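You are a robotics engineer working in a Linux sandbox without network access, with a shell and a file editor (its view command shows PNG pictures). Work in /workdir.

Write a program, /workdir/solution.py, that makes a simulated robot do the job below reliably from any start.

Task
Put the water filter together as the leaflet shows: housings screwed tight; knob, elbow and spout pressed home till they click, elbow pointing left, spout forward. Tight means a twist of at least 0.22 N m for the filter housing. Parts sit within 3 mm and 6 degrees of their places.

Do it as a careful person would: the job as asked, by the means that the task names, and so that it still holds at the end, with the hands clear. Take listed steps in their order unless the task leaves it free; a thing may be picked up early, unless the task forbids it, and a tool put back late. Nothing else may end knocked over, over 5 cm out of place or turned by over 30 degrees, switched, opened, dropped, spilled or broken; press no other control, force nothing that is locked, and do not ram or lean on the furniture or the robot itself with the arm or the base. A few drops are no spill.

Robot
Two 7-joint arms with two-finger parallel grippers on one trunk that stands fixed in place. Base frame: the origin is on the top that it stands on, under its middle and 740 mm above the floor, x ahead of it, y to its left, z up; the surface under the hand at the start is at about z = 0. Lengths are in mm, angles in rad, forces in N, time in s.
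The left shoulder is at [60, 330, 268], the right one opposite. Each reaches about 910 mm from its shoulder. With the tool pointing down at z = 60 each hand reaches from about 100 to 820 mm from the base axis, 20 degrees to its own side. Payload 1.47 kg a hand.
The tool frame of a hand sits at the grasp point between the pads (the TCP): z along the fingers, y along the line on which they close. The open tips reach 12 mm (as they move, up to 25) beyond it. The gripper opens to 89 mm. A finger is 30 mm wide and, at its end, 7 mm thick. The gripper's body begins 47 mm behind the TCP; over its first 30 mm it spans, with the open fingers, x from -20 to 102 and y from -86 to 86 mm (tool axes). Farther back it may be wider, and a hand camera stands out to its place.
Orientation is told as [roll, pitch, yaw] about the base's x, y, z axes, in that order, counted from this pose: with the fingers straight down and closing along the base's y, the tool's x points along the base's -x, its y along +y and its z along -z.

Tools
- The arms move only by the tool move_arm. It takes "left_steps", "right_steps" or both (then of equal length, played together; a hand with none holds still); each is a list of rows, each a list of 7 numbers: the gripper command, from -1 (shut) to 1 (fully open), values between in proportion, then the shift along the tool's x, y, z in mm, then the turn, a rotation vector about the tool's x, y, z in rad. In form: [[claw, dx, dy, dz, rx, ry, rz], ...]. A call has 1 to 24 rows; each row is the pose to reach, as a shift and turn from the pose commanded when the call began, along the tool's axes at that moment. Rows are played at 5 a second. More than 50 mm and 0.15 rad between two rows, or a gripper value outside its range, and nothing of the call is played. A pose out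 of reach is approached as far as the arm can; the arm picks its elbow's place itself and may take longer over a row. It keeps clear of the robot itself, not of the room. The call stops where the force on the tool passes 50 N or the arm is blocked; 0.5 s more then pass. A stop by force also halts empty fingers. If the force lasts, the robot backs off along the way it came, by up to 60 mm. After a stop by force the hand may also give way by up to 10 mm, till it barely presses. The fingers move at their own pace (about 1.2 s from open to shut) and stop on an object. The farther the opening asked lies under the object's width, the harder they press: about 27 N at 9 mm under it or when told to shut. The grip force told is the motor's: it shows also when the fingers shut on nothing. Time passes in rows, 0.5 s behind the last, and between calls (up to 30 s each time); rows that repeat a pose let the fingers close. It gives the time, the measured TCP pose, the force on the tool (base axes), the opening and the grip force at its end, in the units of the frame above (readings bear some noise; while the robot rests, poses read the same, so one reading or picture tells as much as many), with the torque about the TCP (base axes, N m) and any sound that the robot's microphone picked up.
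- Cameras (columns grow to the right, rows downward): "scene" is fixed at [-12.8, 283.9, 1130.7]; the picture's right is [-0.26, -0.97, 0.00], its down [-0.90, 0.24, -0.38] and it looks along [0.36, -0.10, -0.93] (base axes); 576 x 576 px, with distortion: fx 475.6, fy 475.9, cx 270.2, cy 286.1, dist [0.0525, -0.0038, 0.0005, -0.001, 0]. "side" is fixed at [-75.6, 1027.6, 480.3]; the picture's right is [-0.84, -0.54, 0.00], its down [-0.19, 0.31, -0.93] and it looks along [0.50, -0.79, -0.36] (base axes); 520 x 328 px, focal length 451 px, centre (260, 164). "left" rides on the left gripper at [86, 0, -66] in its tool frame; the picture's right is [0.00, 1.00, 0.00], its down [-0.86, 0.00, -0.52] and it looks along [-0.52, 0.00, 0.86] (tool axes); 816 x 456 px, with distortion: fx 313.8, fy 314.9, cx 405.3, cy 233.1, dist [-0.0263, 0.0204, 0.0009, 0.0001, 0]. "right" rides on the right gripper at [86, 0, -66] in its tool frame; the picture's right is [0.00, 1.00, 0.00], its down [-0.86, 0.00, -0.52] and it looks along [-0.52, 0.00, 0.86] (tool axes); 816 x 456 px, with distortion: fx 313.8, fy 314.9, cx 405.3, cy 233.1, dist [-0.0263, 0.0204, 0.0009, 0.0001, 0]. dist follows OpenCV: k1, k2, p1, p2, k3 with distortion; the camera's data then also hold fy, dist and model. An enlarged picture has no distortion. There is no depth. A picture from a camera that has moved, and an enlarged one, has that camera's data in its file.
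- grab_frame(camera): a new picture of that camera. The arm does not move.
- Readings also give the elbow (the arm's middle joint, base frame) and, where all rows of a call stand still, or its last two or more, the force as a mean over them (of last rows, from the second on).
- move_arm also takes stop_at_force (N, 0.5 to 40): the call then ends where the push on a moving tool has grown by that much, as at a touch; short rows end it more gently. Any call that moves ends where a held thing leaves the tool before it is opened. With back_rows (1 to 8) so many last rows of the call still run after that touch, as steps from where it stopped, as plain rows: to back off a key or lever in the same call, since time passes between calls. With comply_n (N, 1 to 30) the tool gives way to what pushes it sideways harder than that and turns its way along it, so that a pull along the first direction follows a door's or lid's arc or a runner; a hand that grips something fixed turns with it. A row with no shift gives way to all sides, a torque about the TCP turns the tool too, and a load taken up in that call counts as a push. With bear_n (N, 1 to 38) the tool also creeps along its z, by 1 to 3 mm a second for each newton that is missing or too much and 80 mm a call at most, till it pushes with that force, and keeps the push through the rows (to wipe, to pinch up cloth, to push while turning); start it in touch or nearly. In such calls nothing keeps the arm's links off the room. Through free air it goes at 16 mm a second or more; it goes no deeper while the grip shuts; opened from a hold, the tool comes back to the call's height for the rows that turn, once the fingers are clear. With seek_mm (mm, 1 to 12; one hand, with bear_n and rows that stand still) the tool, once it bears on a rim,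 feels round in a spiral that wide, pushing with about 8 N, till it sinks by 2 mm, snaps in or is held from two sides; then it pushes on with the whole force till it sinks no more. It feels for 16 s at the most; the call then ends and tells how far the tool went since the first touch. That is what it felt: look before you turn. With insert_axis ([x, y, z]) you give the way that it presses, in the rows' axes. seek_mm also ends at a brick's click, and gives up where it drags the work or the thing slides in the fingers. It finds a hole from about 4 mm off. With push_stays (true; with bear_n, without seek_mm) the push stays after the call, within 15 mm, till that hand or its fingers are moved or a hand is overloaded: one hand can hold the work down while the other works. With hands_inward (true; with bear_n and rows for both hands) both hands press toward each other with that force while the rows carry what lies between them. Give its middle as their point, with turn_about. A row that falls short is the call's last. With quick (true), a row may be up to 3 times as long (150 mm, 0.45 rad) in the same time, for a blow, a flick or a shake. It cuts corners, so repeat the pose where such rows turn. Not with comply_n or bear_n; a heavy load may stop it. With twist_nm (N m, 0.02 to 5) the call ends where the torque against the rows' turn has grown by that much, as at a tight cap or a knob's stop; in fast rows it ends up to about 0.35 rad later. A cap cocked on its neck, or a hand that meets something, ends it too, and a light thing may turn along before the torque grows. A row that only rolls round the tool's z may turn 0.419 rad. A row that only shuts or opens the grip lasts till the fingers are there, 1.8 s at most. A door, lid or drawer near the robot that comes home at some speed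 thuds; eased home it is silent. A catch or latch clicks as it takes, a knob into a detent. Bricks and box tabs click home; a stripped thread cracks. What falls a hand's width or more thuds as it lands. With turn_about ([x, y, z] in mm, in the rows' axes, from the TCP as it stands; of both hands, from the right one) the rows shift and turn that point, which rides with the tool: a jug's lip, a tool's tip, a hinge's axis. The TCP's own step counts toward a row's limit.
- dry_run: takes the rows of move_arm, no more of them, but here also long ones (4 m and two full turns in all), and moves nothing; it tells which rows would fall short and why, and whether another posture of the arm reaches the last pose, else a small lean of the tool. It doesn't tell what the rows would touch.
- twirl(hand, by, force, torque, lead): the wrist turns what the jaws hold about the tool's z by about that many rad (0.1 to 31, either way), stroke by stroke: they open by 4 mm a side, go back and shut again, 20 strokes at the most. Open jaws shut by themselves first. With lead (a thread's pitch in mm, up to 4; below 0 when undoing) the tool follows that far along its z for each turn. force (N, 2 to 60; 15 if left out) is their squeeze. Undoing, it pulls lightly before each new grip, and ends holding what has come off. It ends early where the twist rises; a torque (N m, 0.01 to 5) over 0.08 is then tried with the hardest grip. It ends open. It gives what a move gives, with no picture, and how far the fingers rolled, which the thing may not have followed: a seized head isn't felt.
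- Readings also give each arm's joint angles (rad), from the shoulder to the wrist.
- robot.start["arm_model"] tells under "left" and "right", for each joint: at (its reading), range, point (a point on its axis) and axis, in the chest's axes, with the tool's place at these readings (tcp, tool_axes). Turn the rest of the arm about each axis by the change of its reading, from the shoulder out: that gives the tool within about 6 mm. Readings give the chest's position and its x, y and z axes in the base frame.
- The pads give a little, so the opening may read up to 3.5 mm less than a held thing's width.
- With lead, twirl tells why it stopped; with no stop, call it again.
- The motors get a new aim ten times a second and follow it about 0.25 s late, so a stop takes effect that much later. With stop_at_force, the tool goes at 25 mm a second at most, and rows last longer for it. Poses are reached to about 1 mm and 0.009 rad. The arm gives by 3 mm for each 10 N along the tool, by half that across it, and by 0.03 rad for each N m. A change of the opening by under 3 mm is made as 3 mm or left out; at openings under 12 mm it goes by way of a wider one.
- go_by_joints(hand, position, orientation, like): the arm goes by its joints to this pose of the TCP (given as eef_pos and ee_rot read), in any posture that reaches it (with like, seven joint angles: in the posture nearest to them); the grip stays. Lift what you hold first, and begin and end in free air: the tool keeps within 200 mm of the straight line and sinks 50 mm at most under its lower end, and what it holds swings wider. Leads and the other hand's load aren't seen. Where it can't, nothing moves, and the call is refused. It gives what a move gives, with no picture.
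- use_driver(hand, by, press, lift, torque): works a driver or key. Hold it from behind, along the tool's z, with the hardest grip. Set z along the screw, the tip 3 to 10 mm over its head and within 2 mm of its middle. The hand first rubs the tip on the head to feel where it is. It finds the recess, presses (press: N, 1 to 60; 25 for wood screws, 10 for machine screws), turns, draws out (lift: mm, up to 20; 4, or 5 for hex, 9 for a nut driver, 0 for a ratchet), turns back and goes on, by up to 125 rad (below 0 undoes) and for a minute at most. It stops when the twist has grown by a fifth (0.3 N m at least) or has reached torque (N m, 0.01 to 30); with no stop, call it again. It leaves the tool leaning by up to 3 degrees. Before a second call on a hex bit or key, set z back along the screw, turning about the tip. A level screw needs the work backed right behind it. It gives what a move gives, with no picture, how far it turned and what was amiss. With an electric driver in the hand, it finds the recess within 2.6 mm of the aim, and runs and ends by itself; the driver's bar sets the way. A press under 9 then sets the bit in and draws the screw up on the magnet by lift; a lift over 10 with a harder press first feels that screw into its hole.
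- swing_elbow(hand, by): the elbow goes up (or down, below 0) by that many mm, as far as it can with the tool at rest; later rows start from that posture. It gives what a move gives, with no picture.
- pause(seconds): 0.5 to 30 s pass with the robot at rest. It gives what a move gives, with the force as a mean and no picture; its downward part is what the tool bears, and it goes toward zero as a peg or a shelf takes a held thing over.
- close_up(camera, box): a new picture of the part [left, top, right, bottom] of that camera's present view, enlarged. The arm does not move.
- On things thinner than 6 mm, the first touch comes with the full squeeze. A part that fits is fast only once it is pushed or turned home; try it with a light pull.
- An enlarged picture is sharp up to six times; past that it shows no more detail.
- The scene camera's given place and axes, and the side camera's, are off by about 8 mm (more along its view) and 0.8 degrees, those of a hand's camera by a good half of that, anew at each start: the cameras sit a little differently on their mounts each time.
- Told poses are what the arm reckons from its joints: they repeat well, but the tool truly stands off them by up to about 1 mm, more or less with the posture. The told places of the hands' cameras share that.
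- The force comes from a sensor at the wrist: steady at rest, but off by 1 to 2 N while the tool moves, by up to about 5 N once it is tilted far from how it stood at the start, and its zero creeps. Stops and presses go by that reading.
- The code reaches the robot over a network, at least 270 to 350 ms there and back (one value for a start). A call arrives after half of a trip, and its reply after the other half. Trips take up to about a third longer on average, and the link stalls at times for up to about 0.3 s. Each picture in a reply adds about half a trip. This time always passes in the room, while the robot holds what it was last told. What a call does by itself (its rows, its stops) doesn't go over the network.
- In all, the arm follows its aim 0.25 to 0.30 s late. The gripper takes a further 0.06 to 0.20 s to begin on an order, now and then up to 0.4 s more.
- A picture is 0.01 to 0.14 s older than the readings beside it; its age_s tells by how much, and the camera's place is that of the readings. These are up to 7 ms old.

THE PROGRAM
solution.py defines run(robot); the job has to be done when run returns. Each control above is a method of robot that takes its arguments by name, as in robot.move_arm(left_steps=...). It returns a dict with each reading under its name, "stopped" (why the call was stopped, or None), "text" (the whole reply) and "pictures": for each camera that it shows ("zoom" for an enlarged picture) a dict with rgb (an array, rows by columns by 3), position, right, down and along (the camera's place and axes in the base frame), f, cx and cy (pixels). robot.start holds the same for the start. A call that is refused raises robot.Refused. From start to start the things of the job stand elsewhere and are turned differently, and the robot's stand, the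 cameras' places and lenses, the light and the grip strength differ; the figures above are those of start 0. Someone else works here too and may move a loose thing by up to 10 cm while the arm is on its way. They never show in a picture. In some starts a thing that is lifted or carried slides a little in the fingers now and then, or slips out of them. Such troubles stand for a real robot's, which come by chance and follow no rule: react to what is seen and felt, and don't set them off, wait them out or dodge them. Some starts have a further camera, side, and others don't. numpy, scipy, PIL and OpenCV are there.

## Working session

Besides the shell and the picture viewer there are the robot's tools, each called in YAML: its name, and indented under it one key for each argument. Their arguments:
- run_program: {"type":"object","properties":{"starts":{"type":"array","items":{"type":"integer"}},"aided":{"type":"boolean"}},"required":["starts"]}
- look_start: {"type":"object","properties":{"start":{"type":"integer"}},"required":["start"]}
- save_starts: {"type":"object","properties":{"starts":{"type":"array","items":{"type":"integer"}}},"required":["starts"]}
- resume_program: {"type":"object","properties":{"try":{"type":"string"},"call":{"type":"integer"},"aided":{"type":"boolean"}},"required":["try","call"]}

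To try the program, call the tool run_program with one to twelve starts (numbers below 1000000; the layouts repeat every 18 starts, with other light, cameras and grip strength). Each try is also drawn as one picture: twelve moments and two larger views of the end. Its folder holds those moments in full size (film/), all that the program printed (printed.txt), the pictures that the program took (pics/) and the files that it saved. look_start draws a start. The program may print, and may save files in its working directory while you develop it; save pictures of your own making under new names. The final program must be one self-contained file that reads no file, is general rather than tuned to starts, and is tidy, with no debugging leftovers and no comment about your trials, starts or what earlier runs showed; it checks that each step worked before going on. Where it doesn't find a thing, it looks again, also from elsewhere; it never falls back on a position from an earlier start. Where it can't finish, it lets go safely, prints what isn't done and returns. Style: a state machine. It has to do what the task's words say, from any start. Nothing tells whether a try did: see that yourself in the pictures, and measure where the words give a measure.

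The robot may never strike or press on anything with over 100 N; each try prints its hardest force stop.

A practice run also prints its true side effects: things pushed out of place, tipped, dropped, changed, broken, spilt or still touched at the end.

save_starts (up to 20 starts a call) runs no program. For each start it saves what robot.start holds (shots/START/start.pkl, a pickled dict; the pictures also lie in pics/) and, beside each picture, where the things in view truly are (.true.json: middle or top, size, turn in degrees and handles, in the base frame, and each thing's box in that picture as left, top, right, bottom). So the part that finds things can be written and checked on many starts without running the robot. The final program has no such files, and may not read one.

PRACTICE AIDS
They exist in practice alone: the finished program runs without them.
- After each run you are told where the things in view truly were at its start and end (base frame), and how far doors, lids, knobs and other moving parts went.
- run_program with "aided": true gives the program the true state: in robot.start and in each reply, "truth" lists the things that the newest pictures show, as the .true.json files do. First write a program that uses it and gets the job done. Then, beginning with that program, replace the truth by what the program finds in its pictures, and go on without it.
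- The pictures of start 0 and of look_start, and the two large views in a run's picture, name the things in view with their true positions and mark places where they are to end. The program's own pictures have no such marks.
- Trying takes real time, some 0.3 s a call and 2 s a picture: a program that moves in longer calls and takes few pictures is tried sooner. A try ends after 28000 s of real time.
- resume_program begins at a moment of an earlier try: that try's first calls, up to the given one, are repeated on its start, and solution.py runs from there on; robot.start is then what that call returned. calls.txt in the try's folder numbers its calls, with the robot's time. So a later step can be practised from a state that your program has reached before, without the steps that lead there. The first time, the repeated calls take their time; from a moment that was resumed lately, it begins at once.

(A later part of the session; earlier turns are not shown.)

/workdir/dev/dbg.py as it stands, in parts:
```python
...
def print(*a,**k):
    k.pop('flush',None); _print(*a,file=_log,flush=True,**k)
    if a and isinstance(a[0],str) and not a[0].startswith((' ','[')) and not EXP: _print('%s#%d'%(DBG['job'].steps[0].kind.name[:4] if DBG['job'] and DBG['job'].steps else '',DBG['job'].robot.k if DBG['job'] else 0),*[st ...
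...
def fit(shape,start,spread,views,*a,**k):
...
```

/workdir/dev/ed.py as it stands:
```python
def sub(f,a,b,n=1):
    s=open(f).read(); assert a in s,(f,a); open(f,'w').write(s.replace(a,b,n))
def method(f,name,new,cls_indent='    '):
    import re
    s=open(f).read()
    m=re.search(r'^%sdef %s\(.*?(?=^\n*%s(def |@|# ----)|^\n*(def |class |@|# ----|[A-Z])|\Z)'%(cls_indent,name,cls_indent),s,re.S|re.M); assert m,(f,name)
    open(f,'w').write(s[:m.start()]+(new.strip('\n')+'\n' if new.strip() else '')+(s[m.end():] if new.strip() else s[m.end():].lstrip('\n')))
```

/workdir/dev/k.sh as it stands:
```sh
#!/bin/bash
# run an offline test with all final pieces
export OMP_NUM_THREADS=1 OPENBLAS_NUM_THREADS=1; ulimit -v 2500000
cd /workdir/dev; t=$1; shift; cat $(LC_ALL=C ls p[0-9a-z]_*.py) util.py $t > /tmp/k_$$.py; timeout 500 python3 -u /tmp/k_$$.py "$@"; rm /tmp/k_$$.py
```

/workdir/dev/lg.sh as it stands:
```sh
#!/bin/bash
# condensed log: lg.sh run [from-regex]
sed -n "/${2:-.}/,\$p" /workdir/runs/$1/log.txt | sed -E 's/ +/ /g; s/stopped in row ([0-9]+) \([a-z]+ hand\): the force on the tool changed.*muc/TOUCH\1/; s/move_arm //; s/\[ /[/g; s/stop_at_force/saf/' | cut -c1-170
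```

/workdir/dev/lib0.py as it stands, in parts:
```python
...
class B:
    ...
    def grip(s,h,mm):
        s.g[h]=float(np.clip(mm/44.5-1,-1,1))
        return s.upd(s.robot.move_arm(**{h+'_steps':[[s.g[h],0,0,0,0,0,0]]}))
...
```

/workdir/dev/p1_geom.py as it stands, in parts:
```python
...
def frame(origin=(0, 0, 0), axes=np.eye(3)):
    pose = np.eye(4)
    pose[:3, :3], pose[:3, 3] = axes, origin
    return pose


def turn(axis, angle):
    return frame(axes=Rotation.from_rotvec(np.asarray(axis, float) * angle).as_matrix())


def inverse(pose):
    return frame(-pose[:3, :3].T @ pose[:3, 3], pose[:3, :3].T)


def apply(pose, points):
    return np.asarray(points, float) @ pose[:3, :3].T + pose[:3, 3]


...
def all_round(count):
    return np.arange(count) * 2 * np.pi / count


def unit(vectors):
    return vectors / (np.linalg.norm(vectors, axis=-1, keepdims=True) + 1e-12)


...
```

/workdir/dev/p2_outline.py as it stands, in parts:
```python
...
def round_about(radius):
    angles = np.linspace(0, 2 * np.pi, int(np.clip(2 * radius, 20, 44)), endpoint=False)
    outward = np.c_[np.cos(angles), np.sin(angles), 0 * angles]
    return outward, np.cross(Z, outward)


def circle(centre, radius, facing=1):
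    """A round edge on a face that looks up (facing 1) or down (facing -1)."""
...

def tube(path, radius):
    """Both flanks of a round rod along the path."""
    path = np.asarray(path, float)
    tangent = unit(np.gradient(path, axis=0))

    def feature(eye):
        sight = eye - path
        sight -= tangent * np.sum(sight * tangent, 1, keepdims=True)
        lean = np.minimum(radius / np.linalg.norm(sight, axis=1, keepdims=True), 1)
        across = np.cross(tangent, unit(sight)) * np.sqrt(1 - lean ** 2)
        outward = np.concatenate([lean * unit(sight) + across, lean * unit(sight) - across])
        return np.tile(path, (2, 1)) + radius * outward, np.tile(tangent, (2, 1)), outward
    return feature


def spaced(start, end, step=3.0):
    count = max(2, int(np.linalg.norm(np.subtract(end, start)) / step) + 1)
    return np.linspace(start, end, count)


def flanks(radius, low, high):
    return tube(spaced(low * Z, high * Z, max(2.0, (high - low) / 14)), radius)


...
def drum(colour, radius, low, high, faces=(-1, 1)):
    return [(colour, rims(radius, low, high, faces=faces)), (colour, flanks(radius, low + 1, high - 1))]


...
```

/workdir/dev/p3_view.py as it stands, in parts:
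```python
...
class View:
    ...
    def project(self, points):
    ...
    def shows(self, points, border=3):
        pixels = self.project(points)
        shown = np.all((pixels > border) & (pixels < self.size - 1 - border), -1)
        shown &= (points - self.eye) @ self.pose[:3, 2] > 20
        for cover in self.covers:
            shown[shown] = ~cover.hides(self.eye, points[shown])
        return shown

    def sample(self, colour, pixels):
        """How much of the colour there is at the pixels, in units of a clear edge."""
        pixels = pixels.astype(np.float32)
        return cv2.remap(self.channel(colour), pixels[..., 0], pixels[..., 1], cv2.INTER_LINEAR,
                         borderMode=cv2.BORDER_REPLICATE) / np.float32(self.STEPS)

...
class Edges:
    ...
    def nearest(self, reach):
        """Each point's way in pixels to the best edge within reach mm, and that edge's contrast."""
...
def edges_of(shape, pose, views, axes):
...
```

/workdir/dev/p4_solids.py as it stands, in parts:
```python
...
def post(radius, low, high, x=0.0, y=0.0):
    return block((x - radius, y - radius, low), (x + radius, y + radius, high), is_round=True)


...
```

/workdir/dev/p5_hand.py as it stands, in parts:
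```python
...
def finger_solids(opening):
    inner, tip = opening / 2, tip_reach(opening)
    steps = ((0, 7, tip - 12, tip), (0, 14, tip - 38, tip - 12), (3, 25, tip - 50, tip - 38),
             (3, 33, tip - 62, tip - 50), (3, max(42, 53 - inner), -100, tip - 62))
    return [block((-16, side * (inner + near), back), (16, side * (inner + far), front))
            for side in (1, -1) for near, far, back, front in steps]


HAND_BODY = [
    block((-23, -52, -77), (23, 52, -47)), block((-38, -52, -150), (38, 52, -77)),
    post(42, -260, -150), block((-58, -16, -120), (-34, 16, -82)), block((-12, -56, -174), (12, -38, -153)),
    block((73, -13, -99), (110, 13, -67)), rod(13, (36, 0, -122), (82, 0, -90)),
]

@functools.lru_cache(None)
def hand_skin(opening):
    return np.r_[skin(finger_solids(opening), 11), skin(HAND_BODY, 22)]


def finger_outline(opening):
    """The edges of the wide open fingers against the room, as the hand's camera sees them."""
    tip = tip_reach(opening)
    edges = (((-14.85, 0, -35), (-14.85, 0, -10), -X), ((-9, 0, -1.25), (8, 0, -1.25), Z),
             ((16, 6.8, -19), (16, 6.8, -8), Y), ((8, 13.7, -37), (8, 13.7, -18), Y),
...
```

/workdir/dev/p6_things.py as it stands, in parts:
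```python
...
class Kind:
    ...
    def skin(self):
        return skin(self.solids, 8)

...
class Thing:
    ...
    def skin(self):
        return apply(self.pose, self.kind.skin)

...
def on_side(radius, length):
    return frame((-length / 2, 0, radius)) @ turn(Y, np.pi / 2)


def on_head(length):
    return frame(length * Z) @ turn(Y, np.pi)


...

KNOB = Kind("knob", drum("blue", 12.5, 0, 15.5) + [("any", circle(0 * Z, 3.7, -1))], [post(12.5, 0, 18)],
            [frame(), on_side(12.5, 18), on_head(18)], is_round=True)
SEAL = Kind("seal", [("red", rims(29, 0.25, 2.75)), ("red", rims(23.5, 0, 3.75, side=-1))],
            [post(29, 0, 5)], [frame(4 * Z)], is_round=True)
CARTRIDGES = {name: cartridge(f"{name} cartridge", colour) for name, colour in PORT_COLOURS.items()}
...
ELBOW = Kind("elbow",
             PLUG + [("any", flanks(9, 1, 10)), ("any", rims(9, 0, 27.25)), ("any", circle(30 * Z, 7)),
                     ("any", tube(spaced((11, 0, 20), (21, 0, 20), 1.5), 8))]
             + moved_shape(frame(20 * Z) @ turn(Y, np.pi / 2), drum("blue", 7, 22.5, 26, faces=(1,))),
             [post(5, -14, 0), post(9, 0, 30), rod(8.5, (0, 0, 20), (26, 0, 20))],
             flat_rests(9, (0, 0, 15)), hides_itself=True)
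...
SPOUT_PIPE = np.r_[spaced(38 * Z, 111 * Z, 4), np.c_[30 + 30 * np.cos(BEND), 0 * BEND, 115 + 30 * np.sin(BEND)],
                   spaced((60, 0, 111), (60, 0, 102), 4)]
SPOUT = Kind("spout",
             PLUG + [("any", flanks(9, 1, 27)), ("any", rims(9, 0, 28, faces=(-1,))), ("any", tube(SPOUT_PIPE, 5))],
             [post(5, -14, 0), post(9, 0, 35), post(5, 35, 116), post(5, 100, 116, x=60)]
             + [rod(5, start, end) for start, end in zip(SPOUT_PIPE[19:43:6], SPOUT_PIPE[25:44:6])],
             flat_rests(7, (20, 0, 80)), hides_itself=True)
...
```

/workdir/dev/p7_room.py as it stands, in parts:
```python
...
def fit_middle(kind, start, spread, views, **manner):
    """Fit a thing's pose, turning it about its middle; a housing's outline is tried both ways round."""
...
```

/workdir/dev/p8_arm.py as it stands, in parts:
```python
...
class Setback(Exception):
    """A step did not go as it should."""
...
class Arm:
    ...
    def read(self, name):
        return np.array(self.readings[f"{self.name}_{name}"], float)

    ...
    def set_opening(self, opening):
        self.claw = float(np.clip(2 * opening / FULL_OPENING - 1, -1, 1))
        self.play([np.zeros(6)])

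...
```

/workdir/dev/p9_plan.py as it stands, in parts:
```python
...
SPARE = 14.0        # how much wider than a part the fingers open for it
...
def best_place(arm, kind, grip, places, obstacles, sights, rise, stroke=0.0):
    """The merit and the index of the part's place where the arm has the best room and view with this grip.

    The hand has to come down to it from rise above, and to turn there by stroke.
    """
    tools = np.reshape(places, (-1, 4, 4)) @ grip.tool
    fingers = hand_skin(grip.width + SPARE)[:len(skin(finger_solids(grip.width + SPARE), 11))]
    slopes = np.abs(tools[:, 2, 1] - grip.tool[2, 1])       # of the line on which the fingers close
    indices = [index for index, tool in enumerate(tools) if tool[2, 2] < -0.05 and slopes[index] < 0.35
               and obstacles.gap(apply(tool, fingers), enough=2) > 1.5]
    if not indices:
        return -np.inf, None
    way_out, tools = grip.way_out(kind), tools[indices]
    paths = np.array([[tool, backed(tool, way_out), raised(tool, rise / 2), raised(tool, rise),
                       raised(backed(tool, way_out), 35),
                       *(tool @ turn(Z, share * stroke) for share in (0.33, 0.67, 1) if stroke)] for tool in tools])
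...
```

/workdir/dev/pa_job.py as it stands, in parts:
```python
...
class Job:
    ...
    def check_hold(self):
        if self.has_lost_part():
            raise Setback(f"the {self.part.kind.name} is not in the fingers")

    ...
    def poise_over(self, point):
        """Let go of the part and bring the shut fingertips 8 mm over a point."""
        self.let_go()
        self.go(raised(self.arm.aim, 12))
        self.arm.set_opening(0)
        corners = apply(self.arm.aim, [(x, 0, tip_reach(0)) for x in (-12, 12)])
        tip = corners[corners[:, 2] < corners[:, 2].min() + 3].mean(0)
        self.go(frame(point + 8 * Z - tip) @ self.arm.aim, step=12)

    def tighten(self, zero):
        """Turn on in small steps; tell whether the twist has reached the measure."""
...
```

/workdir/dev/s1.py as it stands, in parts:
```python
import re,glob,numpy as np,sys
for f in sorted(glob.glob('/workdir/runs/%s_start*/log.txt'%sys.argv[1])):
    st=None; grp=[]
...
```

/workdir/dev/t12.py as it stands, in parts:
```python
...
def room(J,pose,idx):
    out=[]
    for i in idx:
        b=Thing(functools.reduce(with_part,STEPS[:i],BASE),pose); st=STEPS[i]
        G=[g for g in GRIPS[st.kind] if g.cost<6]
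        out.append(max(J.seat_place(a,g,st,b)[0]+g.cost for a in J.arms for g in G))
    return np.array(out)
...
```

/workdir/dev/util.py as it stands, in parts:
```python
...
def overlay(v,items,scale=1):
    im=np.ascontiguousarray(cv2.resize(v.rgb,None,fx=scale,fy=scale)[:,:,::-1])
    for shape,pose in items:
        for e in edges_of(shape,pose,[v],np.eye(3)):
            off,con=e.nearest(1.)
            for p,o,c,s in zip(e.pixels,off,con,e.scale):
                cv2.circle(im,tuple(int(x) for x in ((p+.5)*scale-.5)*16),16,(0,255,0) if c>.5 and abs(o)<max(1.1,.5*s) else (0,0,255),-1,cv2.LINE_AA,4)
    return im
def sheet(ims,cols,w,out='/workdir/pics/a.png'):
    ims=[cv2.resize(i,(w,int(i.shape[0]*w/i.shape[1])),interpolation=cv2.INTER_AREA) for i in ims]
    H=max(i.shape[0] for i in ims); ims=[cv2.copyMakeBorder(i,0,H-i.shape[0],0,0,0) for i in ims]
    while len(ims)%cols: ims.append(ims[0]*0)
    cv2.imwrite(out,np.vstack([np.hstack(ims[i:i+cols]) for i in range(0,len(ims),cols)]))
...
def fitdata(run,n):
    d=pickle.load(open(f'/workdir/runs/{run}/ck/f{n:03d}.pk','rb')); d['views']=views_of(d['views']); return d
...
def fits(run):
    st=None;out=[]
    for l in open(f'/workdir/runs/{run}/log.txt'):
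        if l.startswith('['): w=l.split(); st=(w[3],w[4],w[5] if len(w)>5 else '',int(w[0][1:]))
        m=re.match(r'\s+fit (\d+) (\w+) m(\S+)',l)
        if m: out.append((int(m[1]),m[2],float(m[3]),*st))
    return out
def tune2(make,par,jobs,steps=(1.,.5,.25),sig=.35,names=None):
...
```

```bash
cd /workdir/dev; python3 - <<'EOF'
from ed import *
sub('pa_job.py','''        arm.set_opening(0)
        self.held = inverse(self.grip.tool)
        self.check_hold()
        if part is self.room.base:''','''        arm.set_opening(0)
        if arm.opening > self.grip.width + 2:
            raise Setback(f"the fingers hold more than the {part.kind.name}")
        self.held = inverse(self.grip.tool)
        self.check_hold()
        if part is self.room.base:''')
sub('p9_plan.py','''    fingers = hand_skin(grip.width + SPARE)[:len(skin(finger_solids(grip.width + SPARE), 11))]
''','''    fingers = np.r_[finger_skin(grip.width + SPARE), finger_skin(grip.width)]
''')
sub('p5_hand.py','''@functools.lru_cache(None)
def hand_skin(opening):
    return np.r_[skin(finger_solids(opening), 11), skin(HAND_BODY, 22)]
''','''@functools.lru_cache(None)
def finger_skin(opening):
    return skin(finger_solids(opening), 11)


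@functools.lru_cache(None)
def hand_skin(opening):
    return np.r_[finger_skin(opening), skin(HAND_BODY, 22)]
''')
EOF
for s in 56 61 108; do echo == $s; ./lg.sh 027_start$s "DROP" | grep -E "DROP|found (elbow|seal)|closely|^[a-z_]+:|chose|^\[.*CHOOSE" | sed -E 's/ (True|False) \[.*->/ \1/' | awk '!/found seal/ || /t[1-9]/' | head -24; done
```

```text
== 56
DROP 0.0 [448. 97. 67.]
carry: dropped
[105 t199 cpu42] CHOOSE left seal
 chose right seal [440.8 91. 14.8] [0. -0.3 -135. ] grip cost 5.699999999999999 rise 19.0
DROP 0.6 [501. -109. 117.]
carry: dropped
 found elbow [369.1 -574.2 19.3] [0.5 -0.5 -89.1] True T [368. -582. 28.] y95.0 t0 d[1.1 -0.9 -0.6]
 found elbow [367.4 -573.6 18.2] [0.4 -0.2 -83.2] True T [368. -582. 28.] y95.0 t0 d[0.4 -0.2 -1.7]
[215 t394 cpu75] CHOOSE right seal
 chose right seal [349.3 99.4 12.4] [-0.7 -0.1 -30. ] grip cost 5.699999999999999 rise 19.0
DROP 0.0 [348. 99. 68.]
carry: dropped
 found elbow [368. -574. 18.5] [1. -0.3 -85.5] True T [368. -582. 28.] y95.0 t0 d[0.6 -0.7 -1.5]
 found elbow [367.8 -573.8 17.9] [1.3 -0.3 -84.3] True T [368. -582. 28.] y95.0 t0 d[0.4 -0.4 -2.1]
[323 t603 cpu106] CHOOSE left seal
 chose right seal [341.8 93.3 13.2] [0.3 -1. -150. ] grip cost 5.699999999999999 rise 19.0
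[348 t660 cpu110] DROP right seal
[360 t678 cpu110] CHOOSE right elbow
 chose right elbow [367.8 -573.8 17.9] [1.3 -0.3 -84.3] grip cost 0.0 rise 30.0
DROP 0.0 [368. -574. 74.]
carry: dropped
 found seal [536.9 -148.8 8.6] [-1.3 -1.1 0. ] False T [538. -163. 27.] y42.0 t114 d[-1.1 14.3 -15.9]
 found elbow [150.2 -579.3 11.9] [89.9 0. -149.3] False T [420. -642. 17.] y80.0 t90 d[-281.4 65.1 -5.1]
 closely 19 elbow False [150.2 -579.3 11.9] [89.9 0. -149.3] true [420. -642. 17.] y80.0 t90 d[-281.4 65.1 -5.1]
== 61
DROP 0.3 [391. 291. 101.]
carry: dropped
 found elbow [362.9 -337.7 17.9] [0.1 0.1 -89.6] True T [363. -346. 28.] y93.0 t0 d[-0. -0.5 -2.1]
 found elbow [363.5 -336.7 17.9] [0.5 0.1 -87.2] True T [363. -346. 28.] y93.0 t0 d[0.8 0.5 -2.1]
[180 t332 cpu77] CHOOSE left seal
 chose left seal [469.2 424.9 11.9] [-0.1 -0.3 -120. ] grip cost 5.699999999999999 rise 19.0
DROP 0.0 [467. 424. 67.]
carry: dropped
 found elbow [362.8 -337.3 16.4] [0.5 0.3 -88.1] True T [363. -346. 28.] y93.0 t0 d[-0. -0.1 -3.6]
 found elbow [363.3 -337.4 18.2] [0.3 -0.1 -86.2] True T [363. -346. 28.] y93.0 t0 d[0.9 -0.1 -1.8]
[285 t526 cpu120] CHOOSE left seal
 chose left seal [457.5 426.5 12. ] [-0.2 0.1 -120. ] grip cost 5.699999999999999 rise 19.0
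DROP 0.6 [446. 158. 117.]
carry: dropped
 found seal [510.7 251.6 4.4] [0. 0.2 0. ] True T [512. 250. 12.] y-176.0 t162 d[-1.3 1.6 -5.1]
 found seal [513.9 251. 6. ] [16.7 8.9 1.3] False T [512. 250. 12.] y-176.0 t162 d[2.3 0.3 -3.7]
 found elbow [362.5 -337.4 16.9] [0. 0.1 -88.7] True T [363. -346. 28.] y93.0 t0 d[-0.3 -0.1 -3.1]
 found seal [513.2 251. 9.3] [16.9 9.2 2.2] False T [512. 250. 12.] y-176.0 t162 d[1.6 0.3 -0.3]
 found elbow [363.2 -336.6 18. ] [0.1 0.1 -87. ] True T [363. -346. 28.] y93.0 t0 d[0.7 0.7 -2. ]
 closely 9 seal True [511.8 251.4 10.4] [16.9 9.2 2.2] true [512. 250. 12.] y-176.0 t162 d[0.2 0.7 0.8]
[405 t776 cpu154] CHOOSE left seal
 chose left seal [268. 424.9 11.6] [-0.8 -0.1 75. ] grip cost 5.699999999999999 rise 19.0
[429 t812 cpu157] DROP left seal
[441 t830 cpu158] CHOOSE left elbow
== 108
DROP 0.0 [351. -281. 74.]
carry: dropped
 found elbow [271.7 -382.4 7.4] [90. 0.1 83.8] False T [320. -345. 17.] y-49.0 t108 d[-39.4 -29.6 -9.6]
 closely 5 elbow True [269.3 -383.4 2.3] [98.8 -5.4 92.8] true [320. -345. 17.] y-49.0 t108 d[-43.2 -29.2 -15.1]
[115 t240 cpu60] CHOOSE right elbow
choose: there is no room to take the elbow
 found elbow [268.9 -383.1 3. ] [98.7 -5.4 91.8] False T [320. -345. 17.] y-49.0 t108 d[-43.5 -29.1 -14.3]
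 closely 6 elbow True [268.9 -383.4 1.4] [94.9 -2. 91.8] true [320. -345. 17.] y-49.0 t108 d[-43.4 -29.4 -15.9]
[142 t300 cpu65] CHOOSE right elbow
choose: there is no room to take the elbow
 found elbow [268.8 -383.3 2.6] [94.9 -2. 92.3] False T [320. -345. 17.] y-49.0 t108 d[-43.6 -29.3 -14.8]
 closely 7 elbow True [268.9 -383.3 1.8] [95.2 -1.2 91.8] true [320. -345. 17.] y-49.0 t108 d[-43.4 -29.3 -15.7]
[169 t363 cpu70] CHOOSE right elbow
choose: there is no room to take the elbow
 found elbow [136.6 -314.6 12.1] [90. 0. 169.1] False T [320. -345. 17.] y-49.0 t108 d[-190.5 39.9 -4.9]
 closely 8 elbow True [124.4 -312.8 9. ] [93.4 0.4 163.4] true [320. -345. 17.] y-49.0 t108 d[-201.7 42.3 -8.5]
[196 t428 cpu77] CHOOSE right elbow
choose: there is no room to take the elbow
 found elbow [287. -422.3 8.8] [-90.1 0. 170.5] False T [320. -345. 17.] y-49.0 t108 d[-42.9 -83.8 -8.2]
 closely 9 elbow True [248. -416.5 6.1] [-94.5 2.6 176.9] true [320. -345. 17.] y-49.0 t108 d[-81.1 -79. -11.9]
[224 t495 cpu85] CHOOSE right elbow
choose: there is no room to take the elbow
 found elbow [325.2 -358.8 12.7] [90.1 0.1 147.7] False T [320. -345. 17.] y-49.0 t108 d[2.1 -2.4 -4.3]
 closely 10 elbow True [319.9 -359.3 14. ] [76.9 11.2 130.5] true [320. -345. 17.] y-49.0 t108 d[-0. -2.4 -2.9]
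```

```bash
cd /workdir/dev; cat > t28.py <<'EOF'
ims=[]
for run,n in (('027_start108',5),('027_start108',10),('027_start108',8),('027_start56',19)):
    d=fitdata(run,n); ims+=[np.ascontiguousarray(v.rgb[:,:,::-1]) for v in d['views'][:2]]
sheet(ims,4,480)
EOF
./k.sh t28.py; for s in 61 108 77 83 99; do echo == $s; ./lg.sh 027_start$s "DROP" | grep -E "closely.* (elbow|spout)" | sed -E 's/ (True|False) \[.*->/ \1/' | tail -n +1| head -14|cut -c1-140; done
```

```text
== 61
 closely 20 elbow True [352.3 -118.9 9.5] [-82.9 7.4 30.1] true [352. -97. 21.] y-146.0 t169 d[4. -10.6 -11.7]
 closely 21 elbow True [352.9 -119.2 9.7] [-82.4 8.5 31.7] true [352. -97. 21.] y-146.0 t169 d[4.2 -10.9 -11.6]
== 108
 closely 5 elbow True [269.3 -383.4 2.3] [98.8 -5.4 92.8] true [320. -345. 17.] y-49.0 t108 d[-43.2 -29.2 -15.1]
 closely 6 elbow True [268.9 -383.4 1.4] [94.9 -2. 91.8] true [320. -345. 17.] y-49.0 t108 d[-43.4 -29.4 -15.9]
 closely 7 elbow True [268.9 -383.3 1.8] [95.2 -1.2 91.8] true [320. -345. 17.] y-49.0 t108 d[-43.4 -29.3 -15.7]
 closely 8 elbow True [124.4 -312.8 9. ] [93.4 0.4 163.4] true [320. -345. 17.] y-49.0 t108 d[-201.7 42.3 -8.5]
 closely 9 elbow True [248. -416.5 6.1] [-94.5 2.6 176.9] true [320. -345. 17.] y-49.0 t108 d[-81.1 -79. -11.9]
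 closely 10 elbow True [319.9 -359.3 14. ] [76.9 11.2 130.5] true [320. -345. 17.] y-49.0 t108 d[-0. -2.4 -2.9]
 closely 21 elbow True [249.4 -366.3 6.7] [90.1 0.6 97.3] true [321. -229. 13.] y12.0 t90 d[-64.8 -127.6 -6.4]
 closely 22 elbow True [326.9 -219.3 15.6] [-91.6 1.6 -169.6] true [321. -229. 13.] y12.0 t90 d[-1.2 0.3 2.2]
 closely 23 elbow True [327.4 -219. 16.1] [-94. 2.6 -170.2] true [321. -229. 13.] y12.0 t90 d[-0.8 0.7 2.1]
 closely 24 elbow True [327.4 -218.7 15.9] [-94.1 2.7 -170. ] true [321. -229. 13.] y12.0 t90 d[-0.8 0.9 1.9]
 closely 25 elbow True [330.8 -221.2 16.5] [-89.4 1. -178.3] true [321. -229. 13.] y12.0 t90 d[1.3 -0.4 3.4]
== 77
 closely 5 spout True [460. -622. 13.] [-89.5 0.8 -153.4] true [467. -695. 10.] y14.0 t87 d[-1.9 -0.3 3.2]
 closely 6 spout True [460. -622. 13.2] [-89.4 1.6 -153.2] true [467. -695. 10.] y14.0 t87 d[-1.6 -0.3 3.1]
 closely 7 spout True [460.1 -622.4 13.6] [-89.5 2.1 -153.2] true [467. -695. 10.] y14.0 t87 d[-1.6 -0.7 3.1]
 closely 8 spout True [462.8 -621.1 10.9] [-86.5 7.6 -155.1] true [467. -695. 10.] y14.0 t87 d[-1.6 0.5 1.2]
 closely 9 spout True [119.5 -799. 2.5] [90.6 -0.3 89.9] true [467. -695. 10.] y14.0 t87 d[-279.7 -75.9 -8. ]
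 closely 10 spout True [235.1 -790.8 1.4] [-89.3 -0.3 89.5] true [467. -695. 10.] y14.0 t87 d[-299.4 -67. -7.7]
 closely 11 spout True [59.8 -796.4 11.9] [89.4 2.6 89.5] true [467. -695. 10.] y14.0 t87 d[-339.2 -73.7 1.4]
 closely 13 spout True [-47. -789. 1.3] [90.9 -0.6 89.1] true [467. -695. 10.] y14.0 t87 d[-445.8 -66.9 -9.4]
 closely 14 spout True [-48.5 -789.9 -0.5] [90.1 -0.9 89.8] true [467. -695. 10.] y14.0 t87 d[-447.6 -66.9 -10.1]
 closely 15 spout True [-48.7 -789.8 -1. ] [89.5 -1.2 89.8] true [467. -695. 10.] y14.0 t87 d[-447.8 -66.8 -9.8]
 closely 16 spout True [-51.7 -788.7 -3.4] [87.8 -2.1 89.2] true [467. -695. 10.] y14.0 t87 d[-450.5 -66.6 -9.7]
 closely 17 spout True [178.7 -567.9 4. ] [91.6 0.9 177.9] true [467. -695. 10.] y14.0 t87 d[-314. 195.8 -8.3]
== 83
 closely 8 spout True [492.9 -409.9 9.8] [-91.9 -0.3 -166.5] true [482. -483. 8.] y92.0 t92 d[-0.8 0.6 -0.3]
 closely 21 spout True [73. -788. -1.9] [89.5 -8.4 89.8] true [332. -540. 87.] y175.0 t23 d[-191.1 -220.4 -84.2]
 closely 23 spout True [89.5 -615.6 8. ] [92.4 -2.4 -173.9] true [332. -540. 87.] y175.0 t23 d[-277.9 -11.2 -80.6]
 closely 24 spout True [88.3 -615.3 7. ] [91.1 0.3 -175. ] true [332. -540. 87.] y175.0 t23 d[-277.7 -10.2 -81.3]
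 closely 25 spout True [58.5 -788.8 2.3] [-90.8 -9.6 90. ] true [332. -540. 87.] y175.0 t23 d[-341.3 -220.8 -80.9]
 closely 26 spout True [76.6 -525.7 10.4] [-92. -2.5 -169.5] true [332. -540. 87.] y175.0 t23 d[-270.9 -57.5 -77.7]
 closely 27 spout True [77. -539.5 11.4] [-90.7 -1.6 -168.6] true [332. -540. 87.] y175.0 t23 d[-269.3 -71.6 -75.7]
 closely 28 spout True [79.6 -541.9 9.5] [-91.5 -3. -169.9] true [332. -540. 87.] y175.0 t23 d[-268.4 -73.6 -77.8]
 closely 29 spout True [-5.2 -795.1 12. ] [89.2 1.7 90. ] true [332. -540. 87.] y175.0 t23 d[-269.4 -226.9 -74.8]
 closely 31 spout True [-10.2 -793.3 12.9] [88.7 4.3 88.7] true [332. -540. 87.] y175.0 t23 d[-273.8 -226.5 -74.6]
 closely 34 spout True [104.9 -748.3 1.2] [85.6 5.1 -177.3] true [332. -540. 87.] y175.0 t23 d[-258.9 -142.1 -83.1]
 closely 35 spout True [108.9 -730.4 7.3] [90.7 1.7 -172.2] true [332. -540. 87.] y175.0 t23 d[-260.3 -127. -81.4]
== 99
```

View /workdir/pics/a.png

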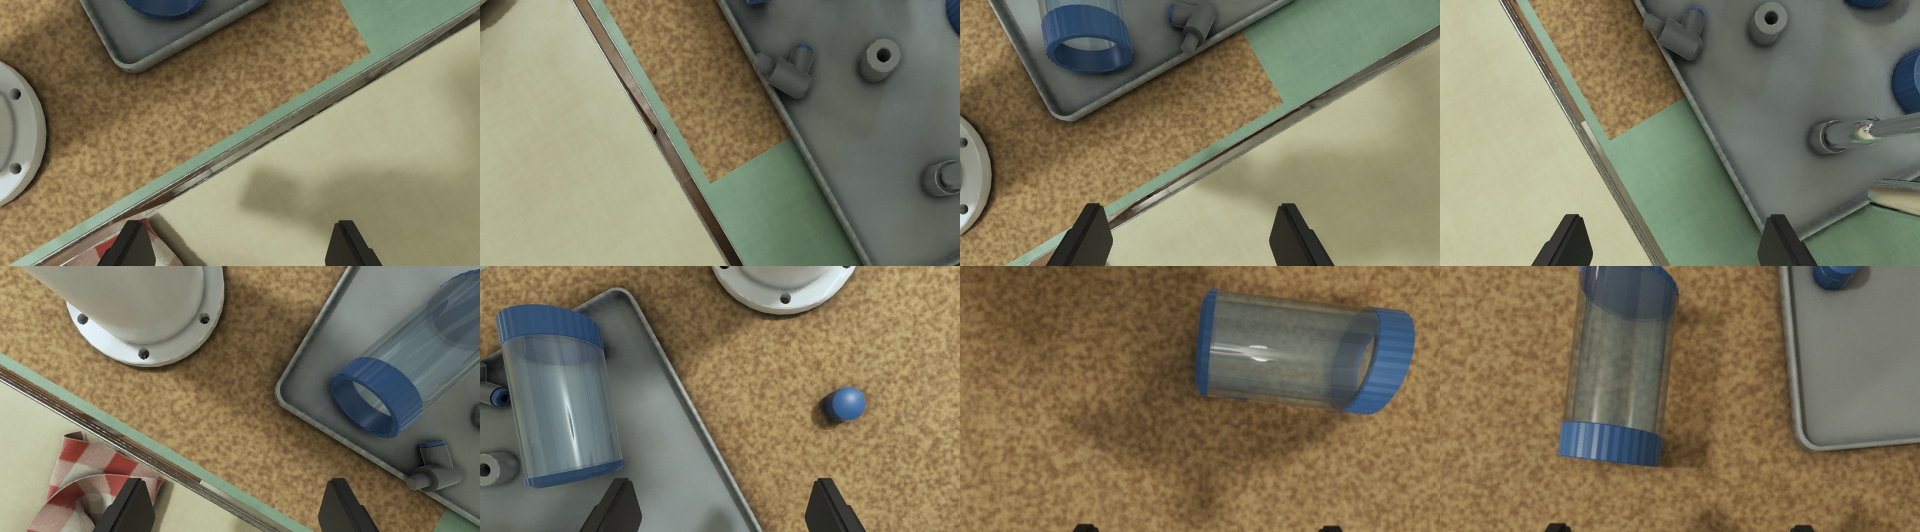

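```bash
cd /workdir/dev; python3 - <<'EOF'
from ed import *
sub('p2_outline.py','''def tube(path, radius):''','''def ridges(profile):
    """The stretches of a convex turned body's ridges that bound it; the profile runs upward, as (radius, height)."""
    slopes = np.diff([(0, profile[0][1]), *profile, (0, profile[-1][1])], axis=0)
    outward, tangent = round_about(profile[0][0])
    normals = [rise * outward - spread * Z for spread, rise in unit(slopes)]

    def feature(eye):
        found = []
        for (radius, height), below, above in zip(profile, normals, normals[1:]):
            points = radius * outward + height * Z
            bounds = np.sum(below * (eye - points), 1) * np.sum(above * (eye - points), 1) < 0
            found.append((points[bounds], tangent[bounds], (below + above)[bounds]))
        return tuple(np.concatenate(column) for column in zip(*found))
    return feature


def tube(path, radius):''')
EOF
cat > t29.py <<'EOF'
J=[]
runs=[os.path.basename(r) for r in sorted(glob.glob('/workdir/runs/024_*'))]
for run in runs[:8]+['027_start37','027_start134']:
    for f in fits(run):
        if f[5]=='knob' and f[1]=='find_again' and f[3] in('APPROACH','VERIFY'):
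            d=fitdata(run,f[0])
            if np.linalg.norm(d['spread'][:3])>12 or d['spread'][2]<2.5: continue
            if run.startswith('024') or abs(d['pose'][2,2])<.9 or d['pose'][2,2]<0:
                J.append([d['views'],d['pose']@frame(-KNOB.middle),(3,3,3,.05,.05,.05 if abs(d['pose'][2,2])<.9 else 0)]); print(run,f[0],f[2],f[3],d['pose'][:3,3],round(d['pose'][2,2],2))
def make(r0,r1,h1,r2,h2,z0):
    return [("blue",ridges([(r0,z0),(r1,h1),(r2,h2)])),("blue",tube(spaced(1*Z,8*Z,2),r0)),("blue",tube(spaced(10*Z,14.5*Z,2),r1)),("any", circle(0 * Z, 3.7, -1))]
print([round(fit(KNOB.shape,j[1],j[2],j[0]).merit,2) for j in J])
p=tune2(make,[12.6,12.5,15.5,10.5,18,0],J,steps=(.5,.25,.12))
print([round(fit(make(*p),j[1],j[2],j[0]).merit,2) for j in J])
EOF
time ./k.sh t29.py
```

```text
024_start19 5 0.51 APPROACH [ 109.14 -617.4    13.91] 1.0
024_start19 14 0.4 VERIFY [ 432.94 -309.74   44.49] 1.0
024_start20 5 0.45 APPROACH [ 238.74 -545.82   14.  ] 1.0
024_start20 17 0.42 VERIFY [ 407.96 -199.11   44.81] 1.0
024_start21 4 0.82 APPROACH [523.3  -37.25  -0.05] 1.0
024_start21 8 0.51 APPROACH [ 276.06 -416.55   13.64] 1.0
024_start21 20 0.42 VERIFY [558.01 -55.    44.28] 1.0
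024_start22 5 0.34 APPROACH [ 212.99 -432.34   13.94] 1.0
024_start22 14 0.54 VERIFY [367.93 -67.19  45.42] 1.0
024_start24 4 0.77 APPROACH [ 552.64 -278.7     0.36] 1.0
024_start24 8 0.4 APPROACH [ 294.53 -555.54   13.74] 1.0
024_start24 20 0.49 VERIFY [ 470.41 -236.87   45.12] 1.0
024_start25 5 0.68 APPROACH [  65.38 -213.29    9.88] 1.0
024_start25 14 0.56 VERIFY [594.17 -21.67  45.13] 1.0
024_start28 5 0.65 APPROACH [  50.55 -615.      9.8 ] 1.0
024_start28 17 0.49 VERIFY [ 400.38 -281.24   45.37] 1.0
024_start29 5 0.45 APPROACH [ 197.9  -619.96   14.55] 1.0
024_start29 17 0.56 VERIFY [ 457.95 -317.63   45.68] 1.0
027_start37 43 0.65 APPROACH [ 157.5  -543.94   13.2 ] -1.0
027_start37 47 0.4 APPROACH [ 200.12 -584.05   17.67] 0.0
027_start37 50 0.2 APPROACH [ 298.24 -402.48   14.78] 0.01
027_start37 53 0.2 APPROACH [ 298.37 -402.24   13.43] 0.03
027_start37 56 0.22 APPROACH [ 298.74 -402.51   13.61] 0.05
[np.float64(0.54), np.float64(0.4), np.float64(0.47), np.float64(0.4), np.float64(0.0), np.float64(0.56), np.float64(0.4), np.float64(0.31), np.float64(0.54), np.float64(0.0), np.float64(0.38), np.float64(0.51), np.float64(0.7), np.float64(0.51), np.float64(0.63), np.float64(0.47), np.float64(0.47), np.float64(0.54), np.float64(0.59), np.float64(0.4), np.float64(0.18), np.float64(0.2), np.float64(0.24)]
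[12.6 12.5 15.5 10.5 18.   0. ] 0.517
[12.6 12.5 15.5  9.  17.5  0. ] 0.545
[12.6  12.5  15.5   9.25 17.5   0.  ] 0.546
[12.6  12.5  15.5   9.25 17.5   0.  ] 0.546
 merit [np.float64(0.51), np.float64(0.42), np.float64(0.47), np.float64(0.4), np.float64(0.0), np.float64(0.51), np.float64(0.36), np.float64(0.38), np.float64(0.56), np.float64(0.0), np.float64(0.4), np.float64(0.49), np.float64(0.65), np.float64(0.51), np.float64(0.63), np.float64(0.47), np.float64(0.42), np.float64(0.54), np.float64(0.63), np.float64(0.38), np.float64(0.2), np.float64(0.22), np.float64(0.22)]
 dz [np.float64(-0.5), np.float64(-0.2), np.float64(-0.3), np.float64(-0.3), np.float64(0.0), np.float64(-0.2), np.float64(-0.3), np.float64(0.0), np.float64(0.1), np.float64(0.0), np.float64(-0.4), np.float64(-0.1), np.float64(-0.4), np.float64(-0.1), np.float64(-0.1), np.float64(-0.3), np.float64(-0.3), np.float64(-0.2), np.float64(-0.1), np.float64(0.0), np.float64(-0.2), np.float64(0.1), np.float64(0.3)]
[np.float64(0.49), np.float64(0.42), np.float64(0.47), np.float64(0.42), np.float64(0.0), np.float64(0.51), np.float64(0.38), np.float64(0.38), np.float64(0.54), np.float64(0.0), np.float64(0.38), np.float64(0.49), np.float64(0.68), np.float64(0.51), np.float64(0.6), np.float64(0.47), np.float64(0.4), np.float64(0.54), np.float64(0.61), np.float64(0.38), np.float64(0.2), np.float64(0.22), np.float64(0.22)]
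real	0m3.826s
user	0m3.670s
sys	0m0.103s
```

```bash
cd /workdir/dev; python3 - <<'EOF'
s=open('t29.py').read()
s=s[:s.index('def make')].replace("; print(run,f[0],f[2],f[3],d['pose'][:3,3],round(d['pose'][2,2],2))","").replace("if np.linalg","if f[2]>.75 or np.linalg")+'''
def make(r0,r1,h1,r2,h2,z0,cols=("blue","any")):
    return [(c,f) for c in cols for f in (ridges([(r0,z0),(r1,h1),(r2,h2)]),tube(spaced(1*Z,8*Z,2),r0),tube(spaced(10*Z,14.5*Z,2),r1))]+[("any", circle(0 * Z, 3.7, -1))]
M=lambda sh:np.array([fit(sh,j[1],j[2],j[0]).merit for j in J])
print(M(KNOB.shape))
p=[12.6,12.5,15.5,10.5,18,0]
print(M(make(*p))); print(M(make(*p,cols=("any",))))
p=tune2(lambda *p:make(*p,cols=("any",)),p,J,steps=(.5,.25,.12))
print(M(make(*p)))
sheet([overlay(j[0][0],[(make(*p),fit(make(*p),j[1],j[2],j[0]).pose)]) for j in J[6:7]+J[-5:]],3,640)
'''
open('t29.py','w').write(s)
EOF
./k.sh t29.py | sed 's/np.float64//g'
```

```text
[0.54 0.4  0.47 0.4  0.56 0.4  0.31 0.54 0.38 0.51 0.7  0.51 0.63 0.47 0.47 0.54 0.59 0.4  0.18 0.2  0.24]
[0.69 0.64 0.68 0.63 0.73 0.63 0.64 0.73 0.65 0.66 0.6  0.63 0.78 0.69 0.68 0.71 0.71 0.64 0.36 0.42 0.47]
[0.7  0.68 0.68 0.63 0.72 0.68 0.69 0.72 0.7  0.65 0.49 0.6  0.7  0.7  0.7  0.68 0.71 0.63 0.59 0.56 0.61]
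[12.6 12.5 15.5 10.5 18.   0. ] 0.782
[12.6 12.5 15.5  9.5 18.   0. ] 0.816
[12.6  12.5  15.5   9.25 18.    0.  ] 0.818
[12.6  12.5  15.5   9.13 18.    0.12] 0.824
 merit [(0.7), (0.68), (0.68), (0.63), (0.72), (0.68), (0.71), (0.72), (0.7), (0.65), (0.7), (0.72), (0.7), (0.68), (0.68), (0.68), (0.71), (0.71), (0.64), (0.58), (0.61)]
 dz [(-0.1), (0.4), (0.2), (0.4), (0.0), (0.2), (-0.7), (0.2), (0.1), (0.7), (-0.4), (0.2), (0.0), (0.2), (-0.4), (0.0), (0.3), (-0.6), (-0.9), (-1.4), (0.4)]
[0.7  0.64 0.66 0.63 0.73 0.63 0.64 0.74 0.65 0.65 0.76 0.73 0.78 0.69 0.68 0.71 0.71 0.66 0.51 0.51 0.44]
```

View /workdir/pics/a.png

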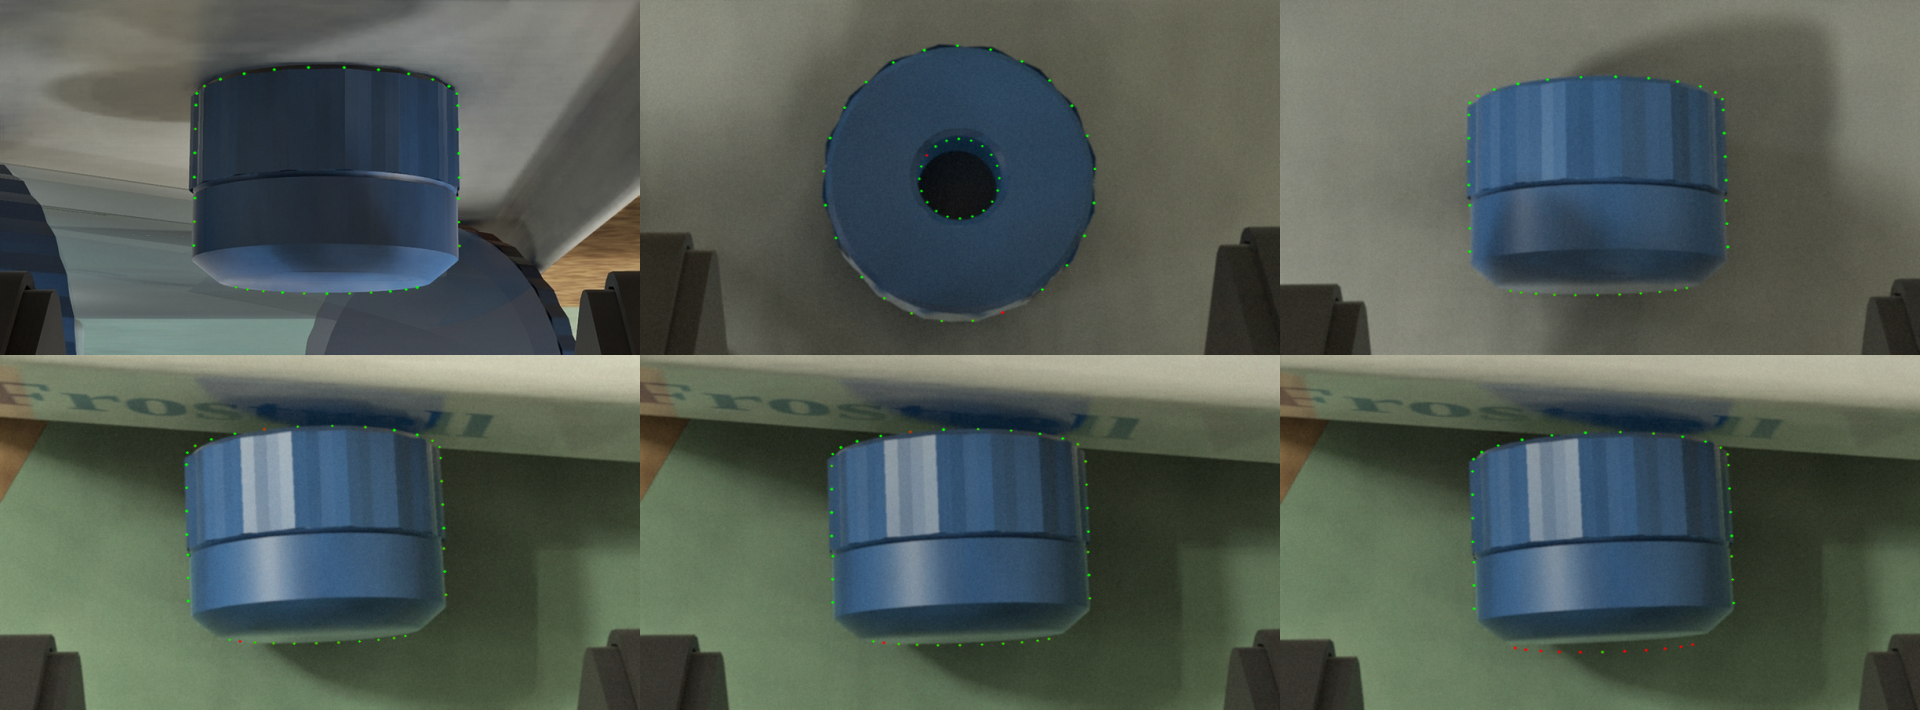

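```bash
cd /workdir/dev; python3 - <<'EOF'
from ed import *
sub('p6_things.py','''KNOB = Kind("knob", drum("blue", 12.5, 0, 15.5) + [("any", circle(0 * Z, 3.7, -1))], [post(12.5, 0, 18)],
            [frame(), on_side(12.5, 18), on_head(18)], is_round=True)''','''KNOB = Kind("knob",
            [*itertools.product(("blue", "any"), (ridges([(12.6, 0), (12.5, 15.5), (9.2, 18)]), flanks(12.55, 1, 14.5))),
             ("any", circle(0 * Z, 3.7, -1))],
            [post(12.5, 0, 18)], [frame(), on_side(12.5, 18), on_head(18)], is_round=True)''')
EOF
cat > t30.py <<'EOF'
def support(shape,pose,views,grain):
    E=edges_of(shape,pose,views,np.eye(3))
    if not E: return 0
    o,c=(np.concatenate(x) for x in zip(*(e.nearest(3*grain) for e in E)))
    noise=np.maximum(np.concatenate([e.scale for e in E])*grain,.7)
    return np.mean((abs(o)<1.5*noise)&(c>.5))
CORE={ELBOW:np.r_[spaced(3*Z,25*Z,4),spaced((8,0,20),(18,0,20),4)],SPOUT:np.r_[spaced(3*Z,35*Z,4),SPOUT_PIPE]}
rows=[]
for r in sorted(glob.glob('/workdir/runs/027*')):
    run=os.path.basename(r)
    for l in open(r+'/log.txt'):
        m=re.match(r'\s+closely (\d+) (elbow|spout) True .*-> \[(.*?)\] \[(.*?)\] true.* d\[(.*?)\]',l)
        if not m: continue
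        kind=ELBOW if m[2]=='elbow' else SPOUT
        f=lambda s:np.array(re.findall(r'-?[\d.]+',s),float)
        P=frame(f(m[3]),Rotation.from_euler('xyz',f(m[4]),degrees=True).as_matrix()); err=np.linalg.norm(f(m[5]))
        V=fitdata(run,int(m[1]))['views']
        F=fit_middle(kind,P,(2,2,2,.03,.03,.03),V,grain=.4)
        null=[support(kind.shape,frame(9*turn(Z,a)[:3,0])@F.pose,V,.4) for a in all_round(12)]
        pts=apply(F.pose,CORE[kind]); pl=np.concatenate([v.sample('plain',v.project(pts)[None])[0][v.shows(pts)] for v in V])
        parts=[round(support([e],F.pose,V,.4),2) for e in kind.edges]
        rows.append((m[2],err<8,run[9:],m[1],'m%.2f sup%.2f null max %.2f mean %.2f plain %.1f'%(F.merit,F.support,max(null),np.mean(null),np.median(pl)),*map(float,parts)))
for r in sorted(rows): print(*r)
EOF
./k.sh t30.py
```

```text
elbow False 108 21 m0.30 sup0.36 null max 0.31 mean 0.26 plain -3.7 0.58 0.4 0.43 1.0 0.14 0.09 0.09
elbow False 108 5 m0.39 sup0.45 null max 0.36 mean 0.29 plain -3.7 0.58 0.73 0.45 0.5 0.69 0.02 0.0
elbow False 108 6 m0.40 sup0.46 null max 0.36 mean 0.30 plain -3.7 0.58 0.73 0.43 0.35 0.67 0.06 0.0
elbow False 108 7 m0.40 sup0.46 null max 0.37 mean 0.29 plain -3.7 0.42 0.8 0.39 0.55 0.71 0.05 0.0
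elbow False 108 8 m0.27 sup0.33 null max 0.32 mean 0.26 plain -3.6 0.28 0.43 0.46 0.58 0.32 0.0 0.0
elbow False 108 9 m0.46 sup0.55 null max 0.50 mean 0.37 plain -3.2 0.46 0.36 0.54 0.92 0.58 0.0 0.0
elbow False 56 21 m0.29 sup0.35 null max 0.24 mean 0.21 plain -3.6 0.39 0.42 0.38 0.47 0.36 0.03 0.0
elbow False 61 20 m0.55 sup0.61 null max 0.39 mean 0.31 plain -0.8 0.41 0.5 0.43 0.45 0.9 0.67 0.5
elbow False 61 21 m0.57 sup0.63 null max 0.37 mean 0.30 plain -0.7 0.46 0.37 0.52 0.39 0.98 0.82 0.75
elbow True 108 10 m0.49 sup0.55 null max 0.35 mean 0.25 plain -0.7 0.67 0.37 0.37 0.42 0.88 0.43 0.33
elbow True 108 22 m0.58 sup0.64 null max 0.31 mean 0.21 plain -0.5 0.48 0.6 0.6 0.77 0.67 0.63 0.17
elbow True 108 23 m0.66 sup0.72 null max 0.29 mean 0.22 plain -0.5 0.72 0.9 0.48 0.75 0.98 0.5 0.67
elbow True 108 24 m0.70 sup0.76 null max 0.27 mean 0.21 plain -0.5 0.67 0.87 0.66 0.75 0.95 0.62 0.58
elbow True 108 25 m0.47 sup0.53 null max 0.32 mean 0.22 plain -0.5 0.36 0.6 0.38 0.55 0.74 0.5 0.08
elbow True 56 22 m0.63 sup0.69 null max 0.32 mean 0.22 plain -0.6 0.69 0.6 0.37 0.4 0.97 0.86 0.7
elbow True 56 23 m0.65 sup0.71 null max 0.29 mean 0.22 plain -0.6 0.75 0.67 0.43 0.55 0.9 0.76 1.0
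spout False 77 10 m0.60 sup0.66 null max 0.64 mean 0.37 plain -2.7 1.0 0.64 0.43 0.62
spout False 77 11 m0.59 sup0.64 null max 0.63 mean 0.43 plain -2.2 1.0 0.55 0.33 0.65
spout False 77 13 m0.62 sup0.67 null max 0.62 mean 0.40 plain -2.4 0.79 0.68 0.49 0.62
spout False 77 14 m0.62 sup0.67 null max 0.62 mean 0.38 plain -2.4 0.75 0.7 0.49 0.63
spout False 77 15 m0.62 sup0.67 null max 0.62 mean 0.40 plain -2.4 1.0 0.71 0.48 0.6
spout False 77 16 m0.54 sup0.59 null max 0.56 mean 0.38 plain -2.5 0.67 0.59 0.55 0.56
spout False 77 17 m0.49 sup0.54 null max 0.54 mean 0.40 plain -0.9 0.39 0.7 0.67 0.46
spout False 77 9 m0.55 sup0.62 null max 0.61 mean 0.42 plain -2.9 1.0 0.47 0.23 0.61
spout False 83 21 m0.53 sup0.58 null max 0.52 mean 0.35 plain -2.4 0.96 0.41 0.32 0.58
spout False 83 23 m0.44 sup0.49 null max 0.45 mean 0.31 plain -1.3 0.17 0.67 0.51 0.47
spout False 83 24 m0.43 sup0.47 null max 0.46 mean 0.32 plain -1.2 0.23 0.61 0.48 0.45
spout False 83 25 m0.47 sup0.52 null max 0.51 mean 0.35 plain -2.4 0.83 0.61 0.35 0.41
spout False 83 26 m0.42 sup0.47 null max 0.42 mean 0.32 plain -1.0 0.46 0.38 0.31 0.51
spout False 83 27 m0.42 sup0.46 null max 0.41 mean 0.32 plain -1.4 0.38 0.54 0.39 0.45
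spout False 83 28 m0.46 sup0.50 null max 0.40 mean 0.30 plain -1.0 0.42 0.5 0.42 0.5
spout False 83 29 m0.51 sup0.56 null max 0.54 mean 0.38 plain -3.5 0.75 0.55 0.47 0.53
spout False 83 31 m0.49 sup0.54 null max 0.53 mean 0.34 plain -2.1 0.38 0.48 0.37 0.56
spout False 83 34 m0.44 sup0.48 null max 0.41 mean 0.34 plain -3.9 0.42 0.54 0.44 0.47
spout False 83 35 m0.50 sup0.55 null max 0.38 mean 0.31 plain -3.3 0.54 0.37 0.52 0.58
spout False 99 25 m0.50 sup0.56 null max 0.55 mean 0.33 plain -1.4 0.5 0.66 0.54 0.43
spout False 99 26 m0.43 sup0.48 null max 0.44 mean 0.28 plain -1.2 0.5 0.8 0.22 0.36
spout False 99 27 m0.38 sup0.44 null max 0.43 mean 0.25 plain -1.1 0.62 0.75 0.24 0.29
spout False 99 28 m0.37 sup0.42 null max 0.42 mean 0.26 plain -1.1 0.62 0.66 0.26 0.28
spout False 99 30 m0.47 sup0.51 null max 0.49 mean 0.27 plain -2.3 0.71 0.59 0.3 0.45
spout False 99 31 m0.53 sup0.58 null max 0.57 mean 0.33 plain -2.4 0.68 0.49 0.38 0.65
spout False 99 32 m0.46 sup0.51 null max 0.43 mean 0.26 plain -0.9 0.29 0.21 0.08 0.62
spout False 99 33 m0.46 sup0.53 null max 0.56 mean 0.29 plain -0.9 0.75 0.46 0.35 0.56
spout True 103 32 m0.63 sup0.68 null max 0.54 mean 0.36 plain -0.7 0.56 0.98 0.3 0.59
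spout True 77 5 m0.64 sup0.70 null max 0.53 mean 0.40 plain -1.1 0.83 0.96 0.8 0.61
spout True 77 6 m0.68 sup0.74 null max 0.51 mean 0.41 plain -1.0 0.83 0.93 0.8 0.68
spout True 77 7 m0.65 sup0.71 null max 0.52 mean 0.41 plain -1.1 0.83 1.0 0.65 0.68
spout True 77 8 m0.54 sup0.60 null max 0.47 mean 0.38 plain -1.1 0.5 0.93 0.55 0.58
spout True 83 8 m0.67 sup0.76 null max 0.53 mean 0.32 plain -1.2 0.67 1.0 0.44 0.68
```

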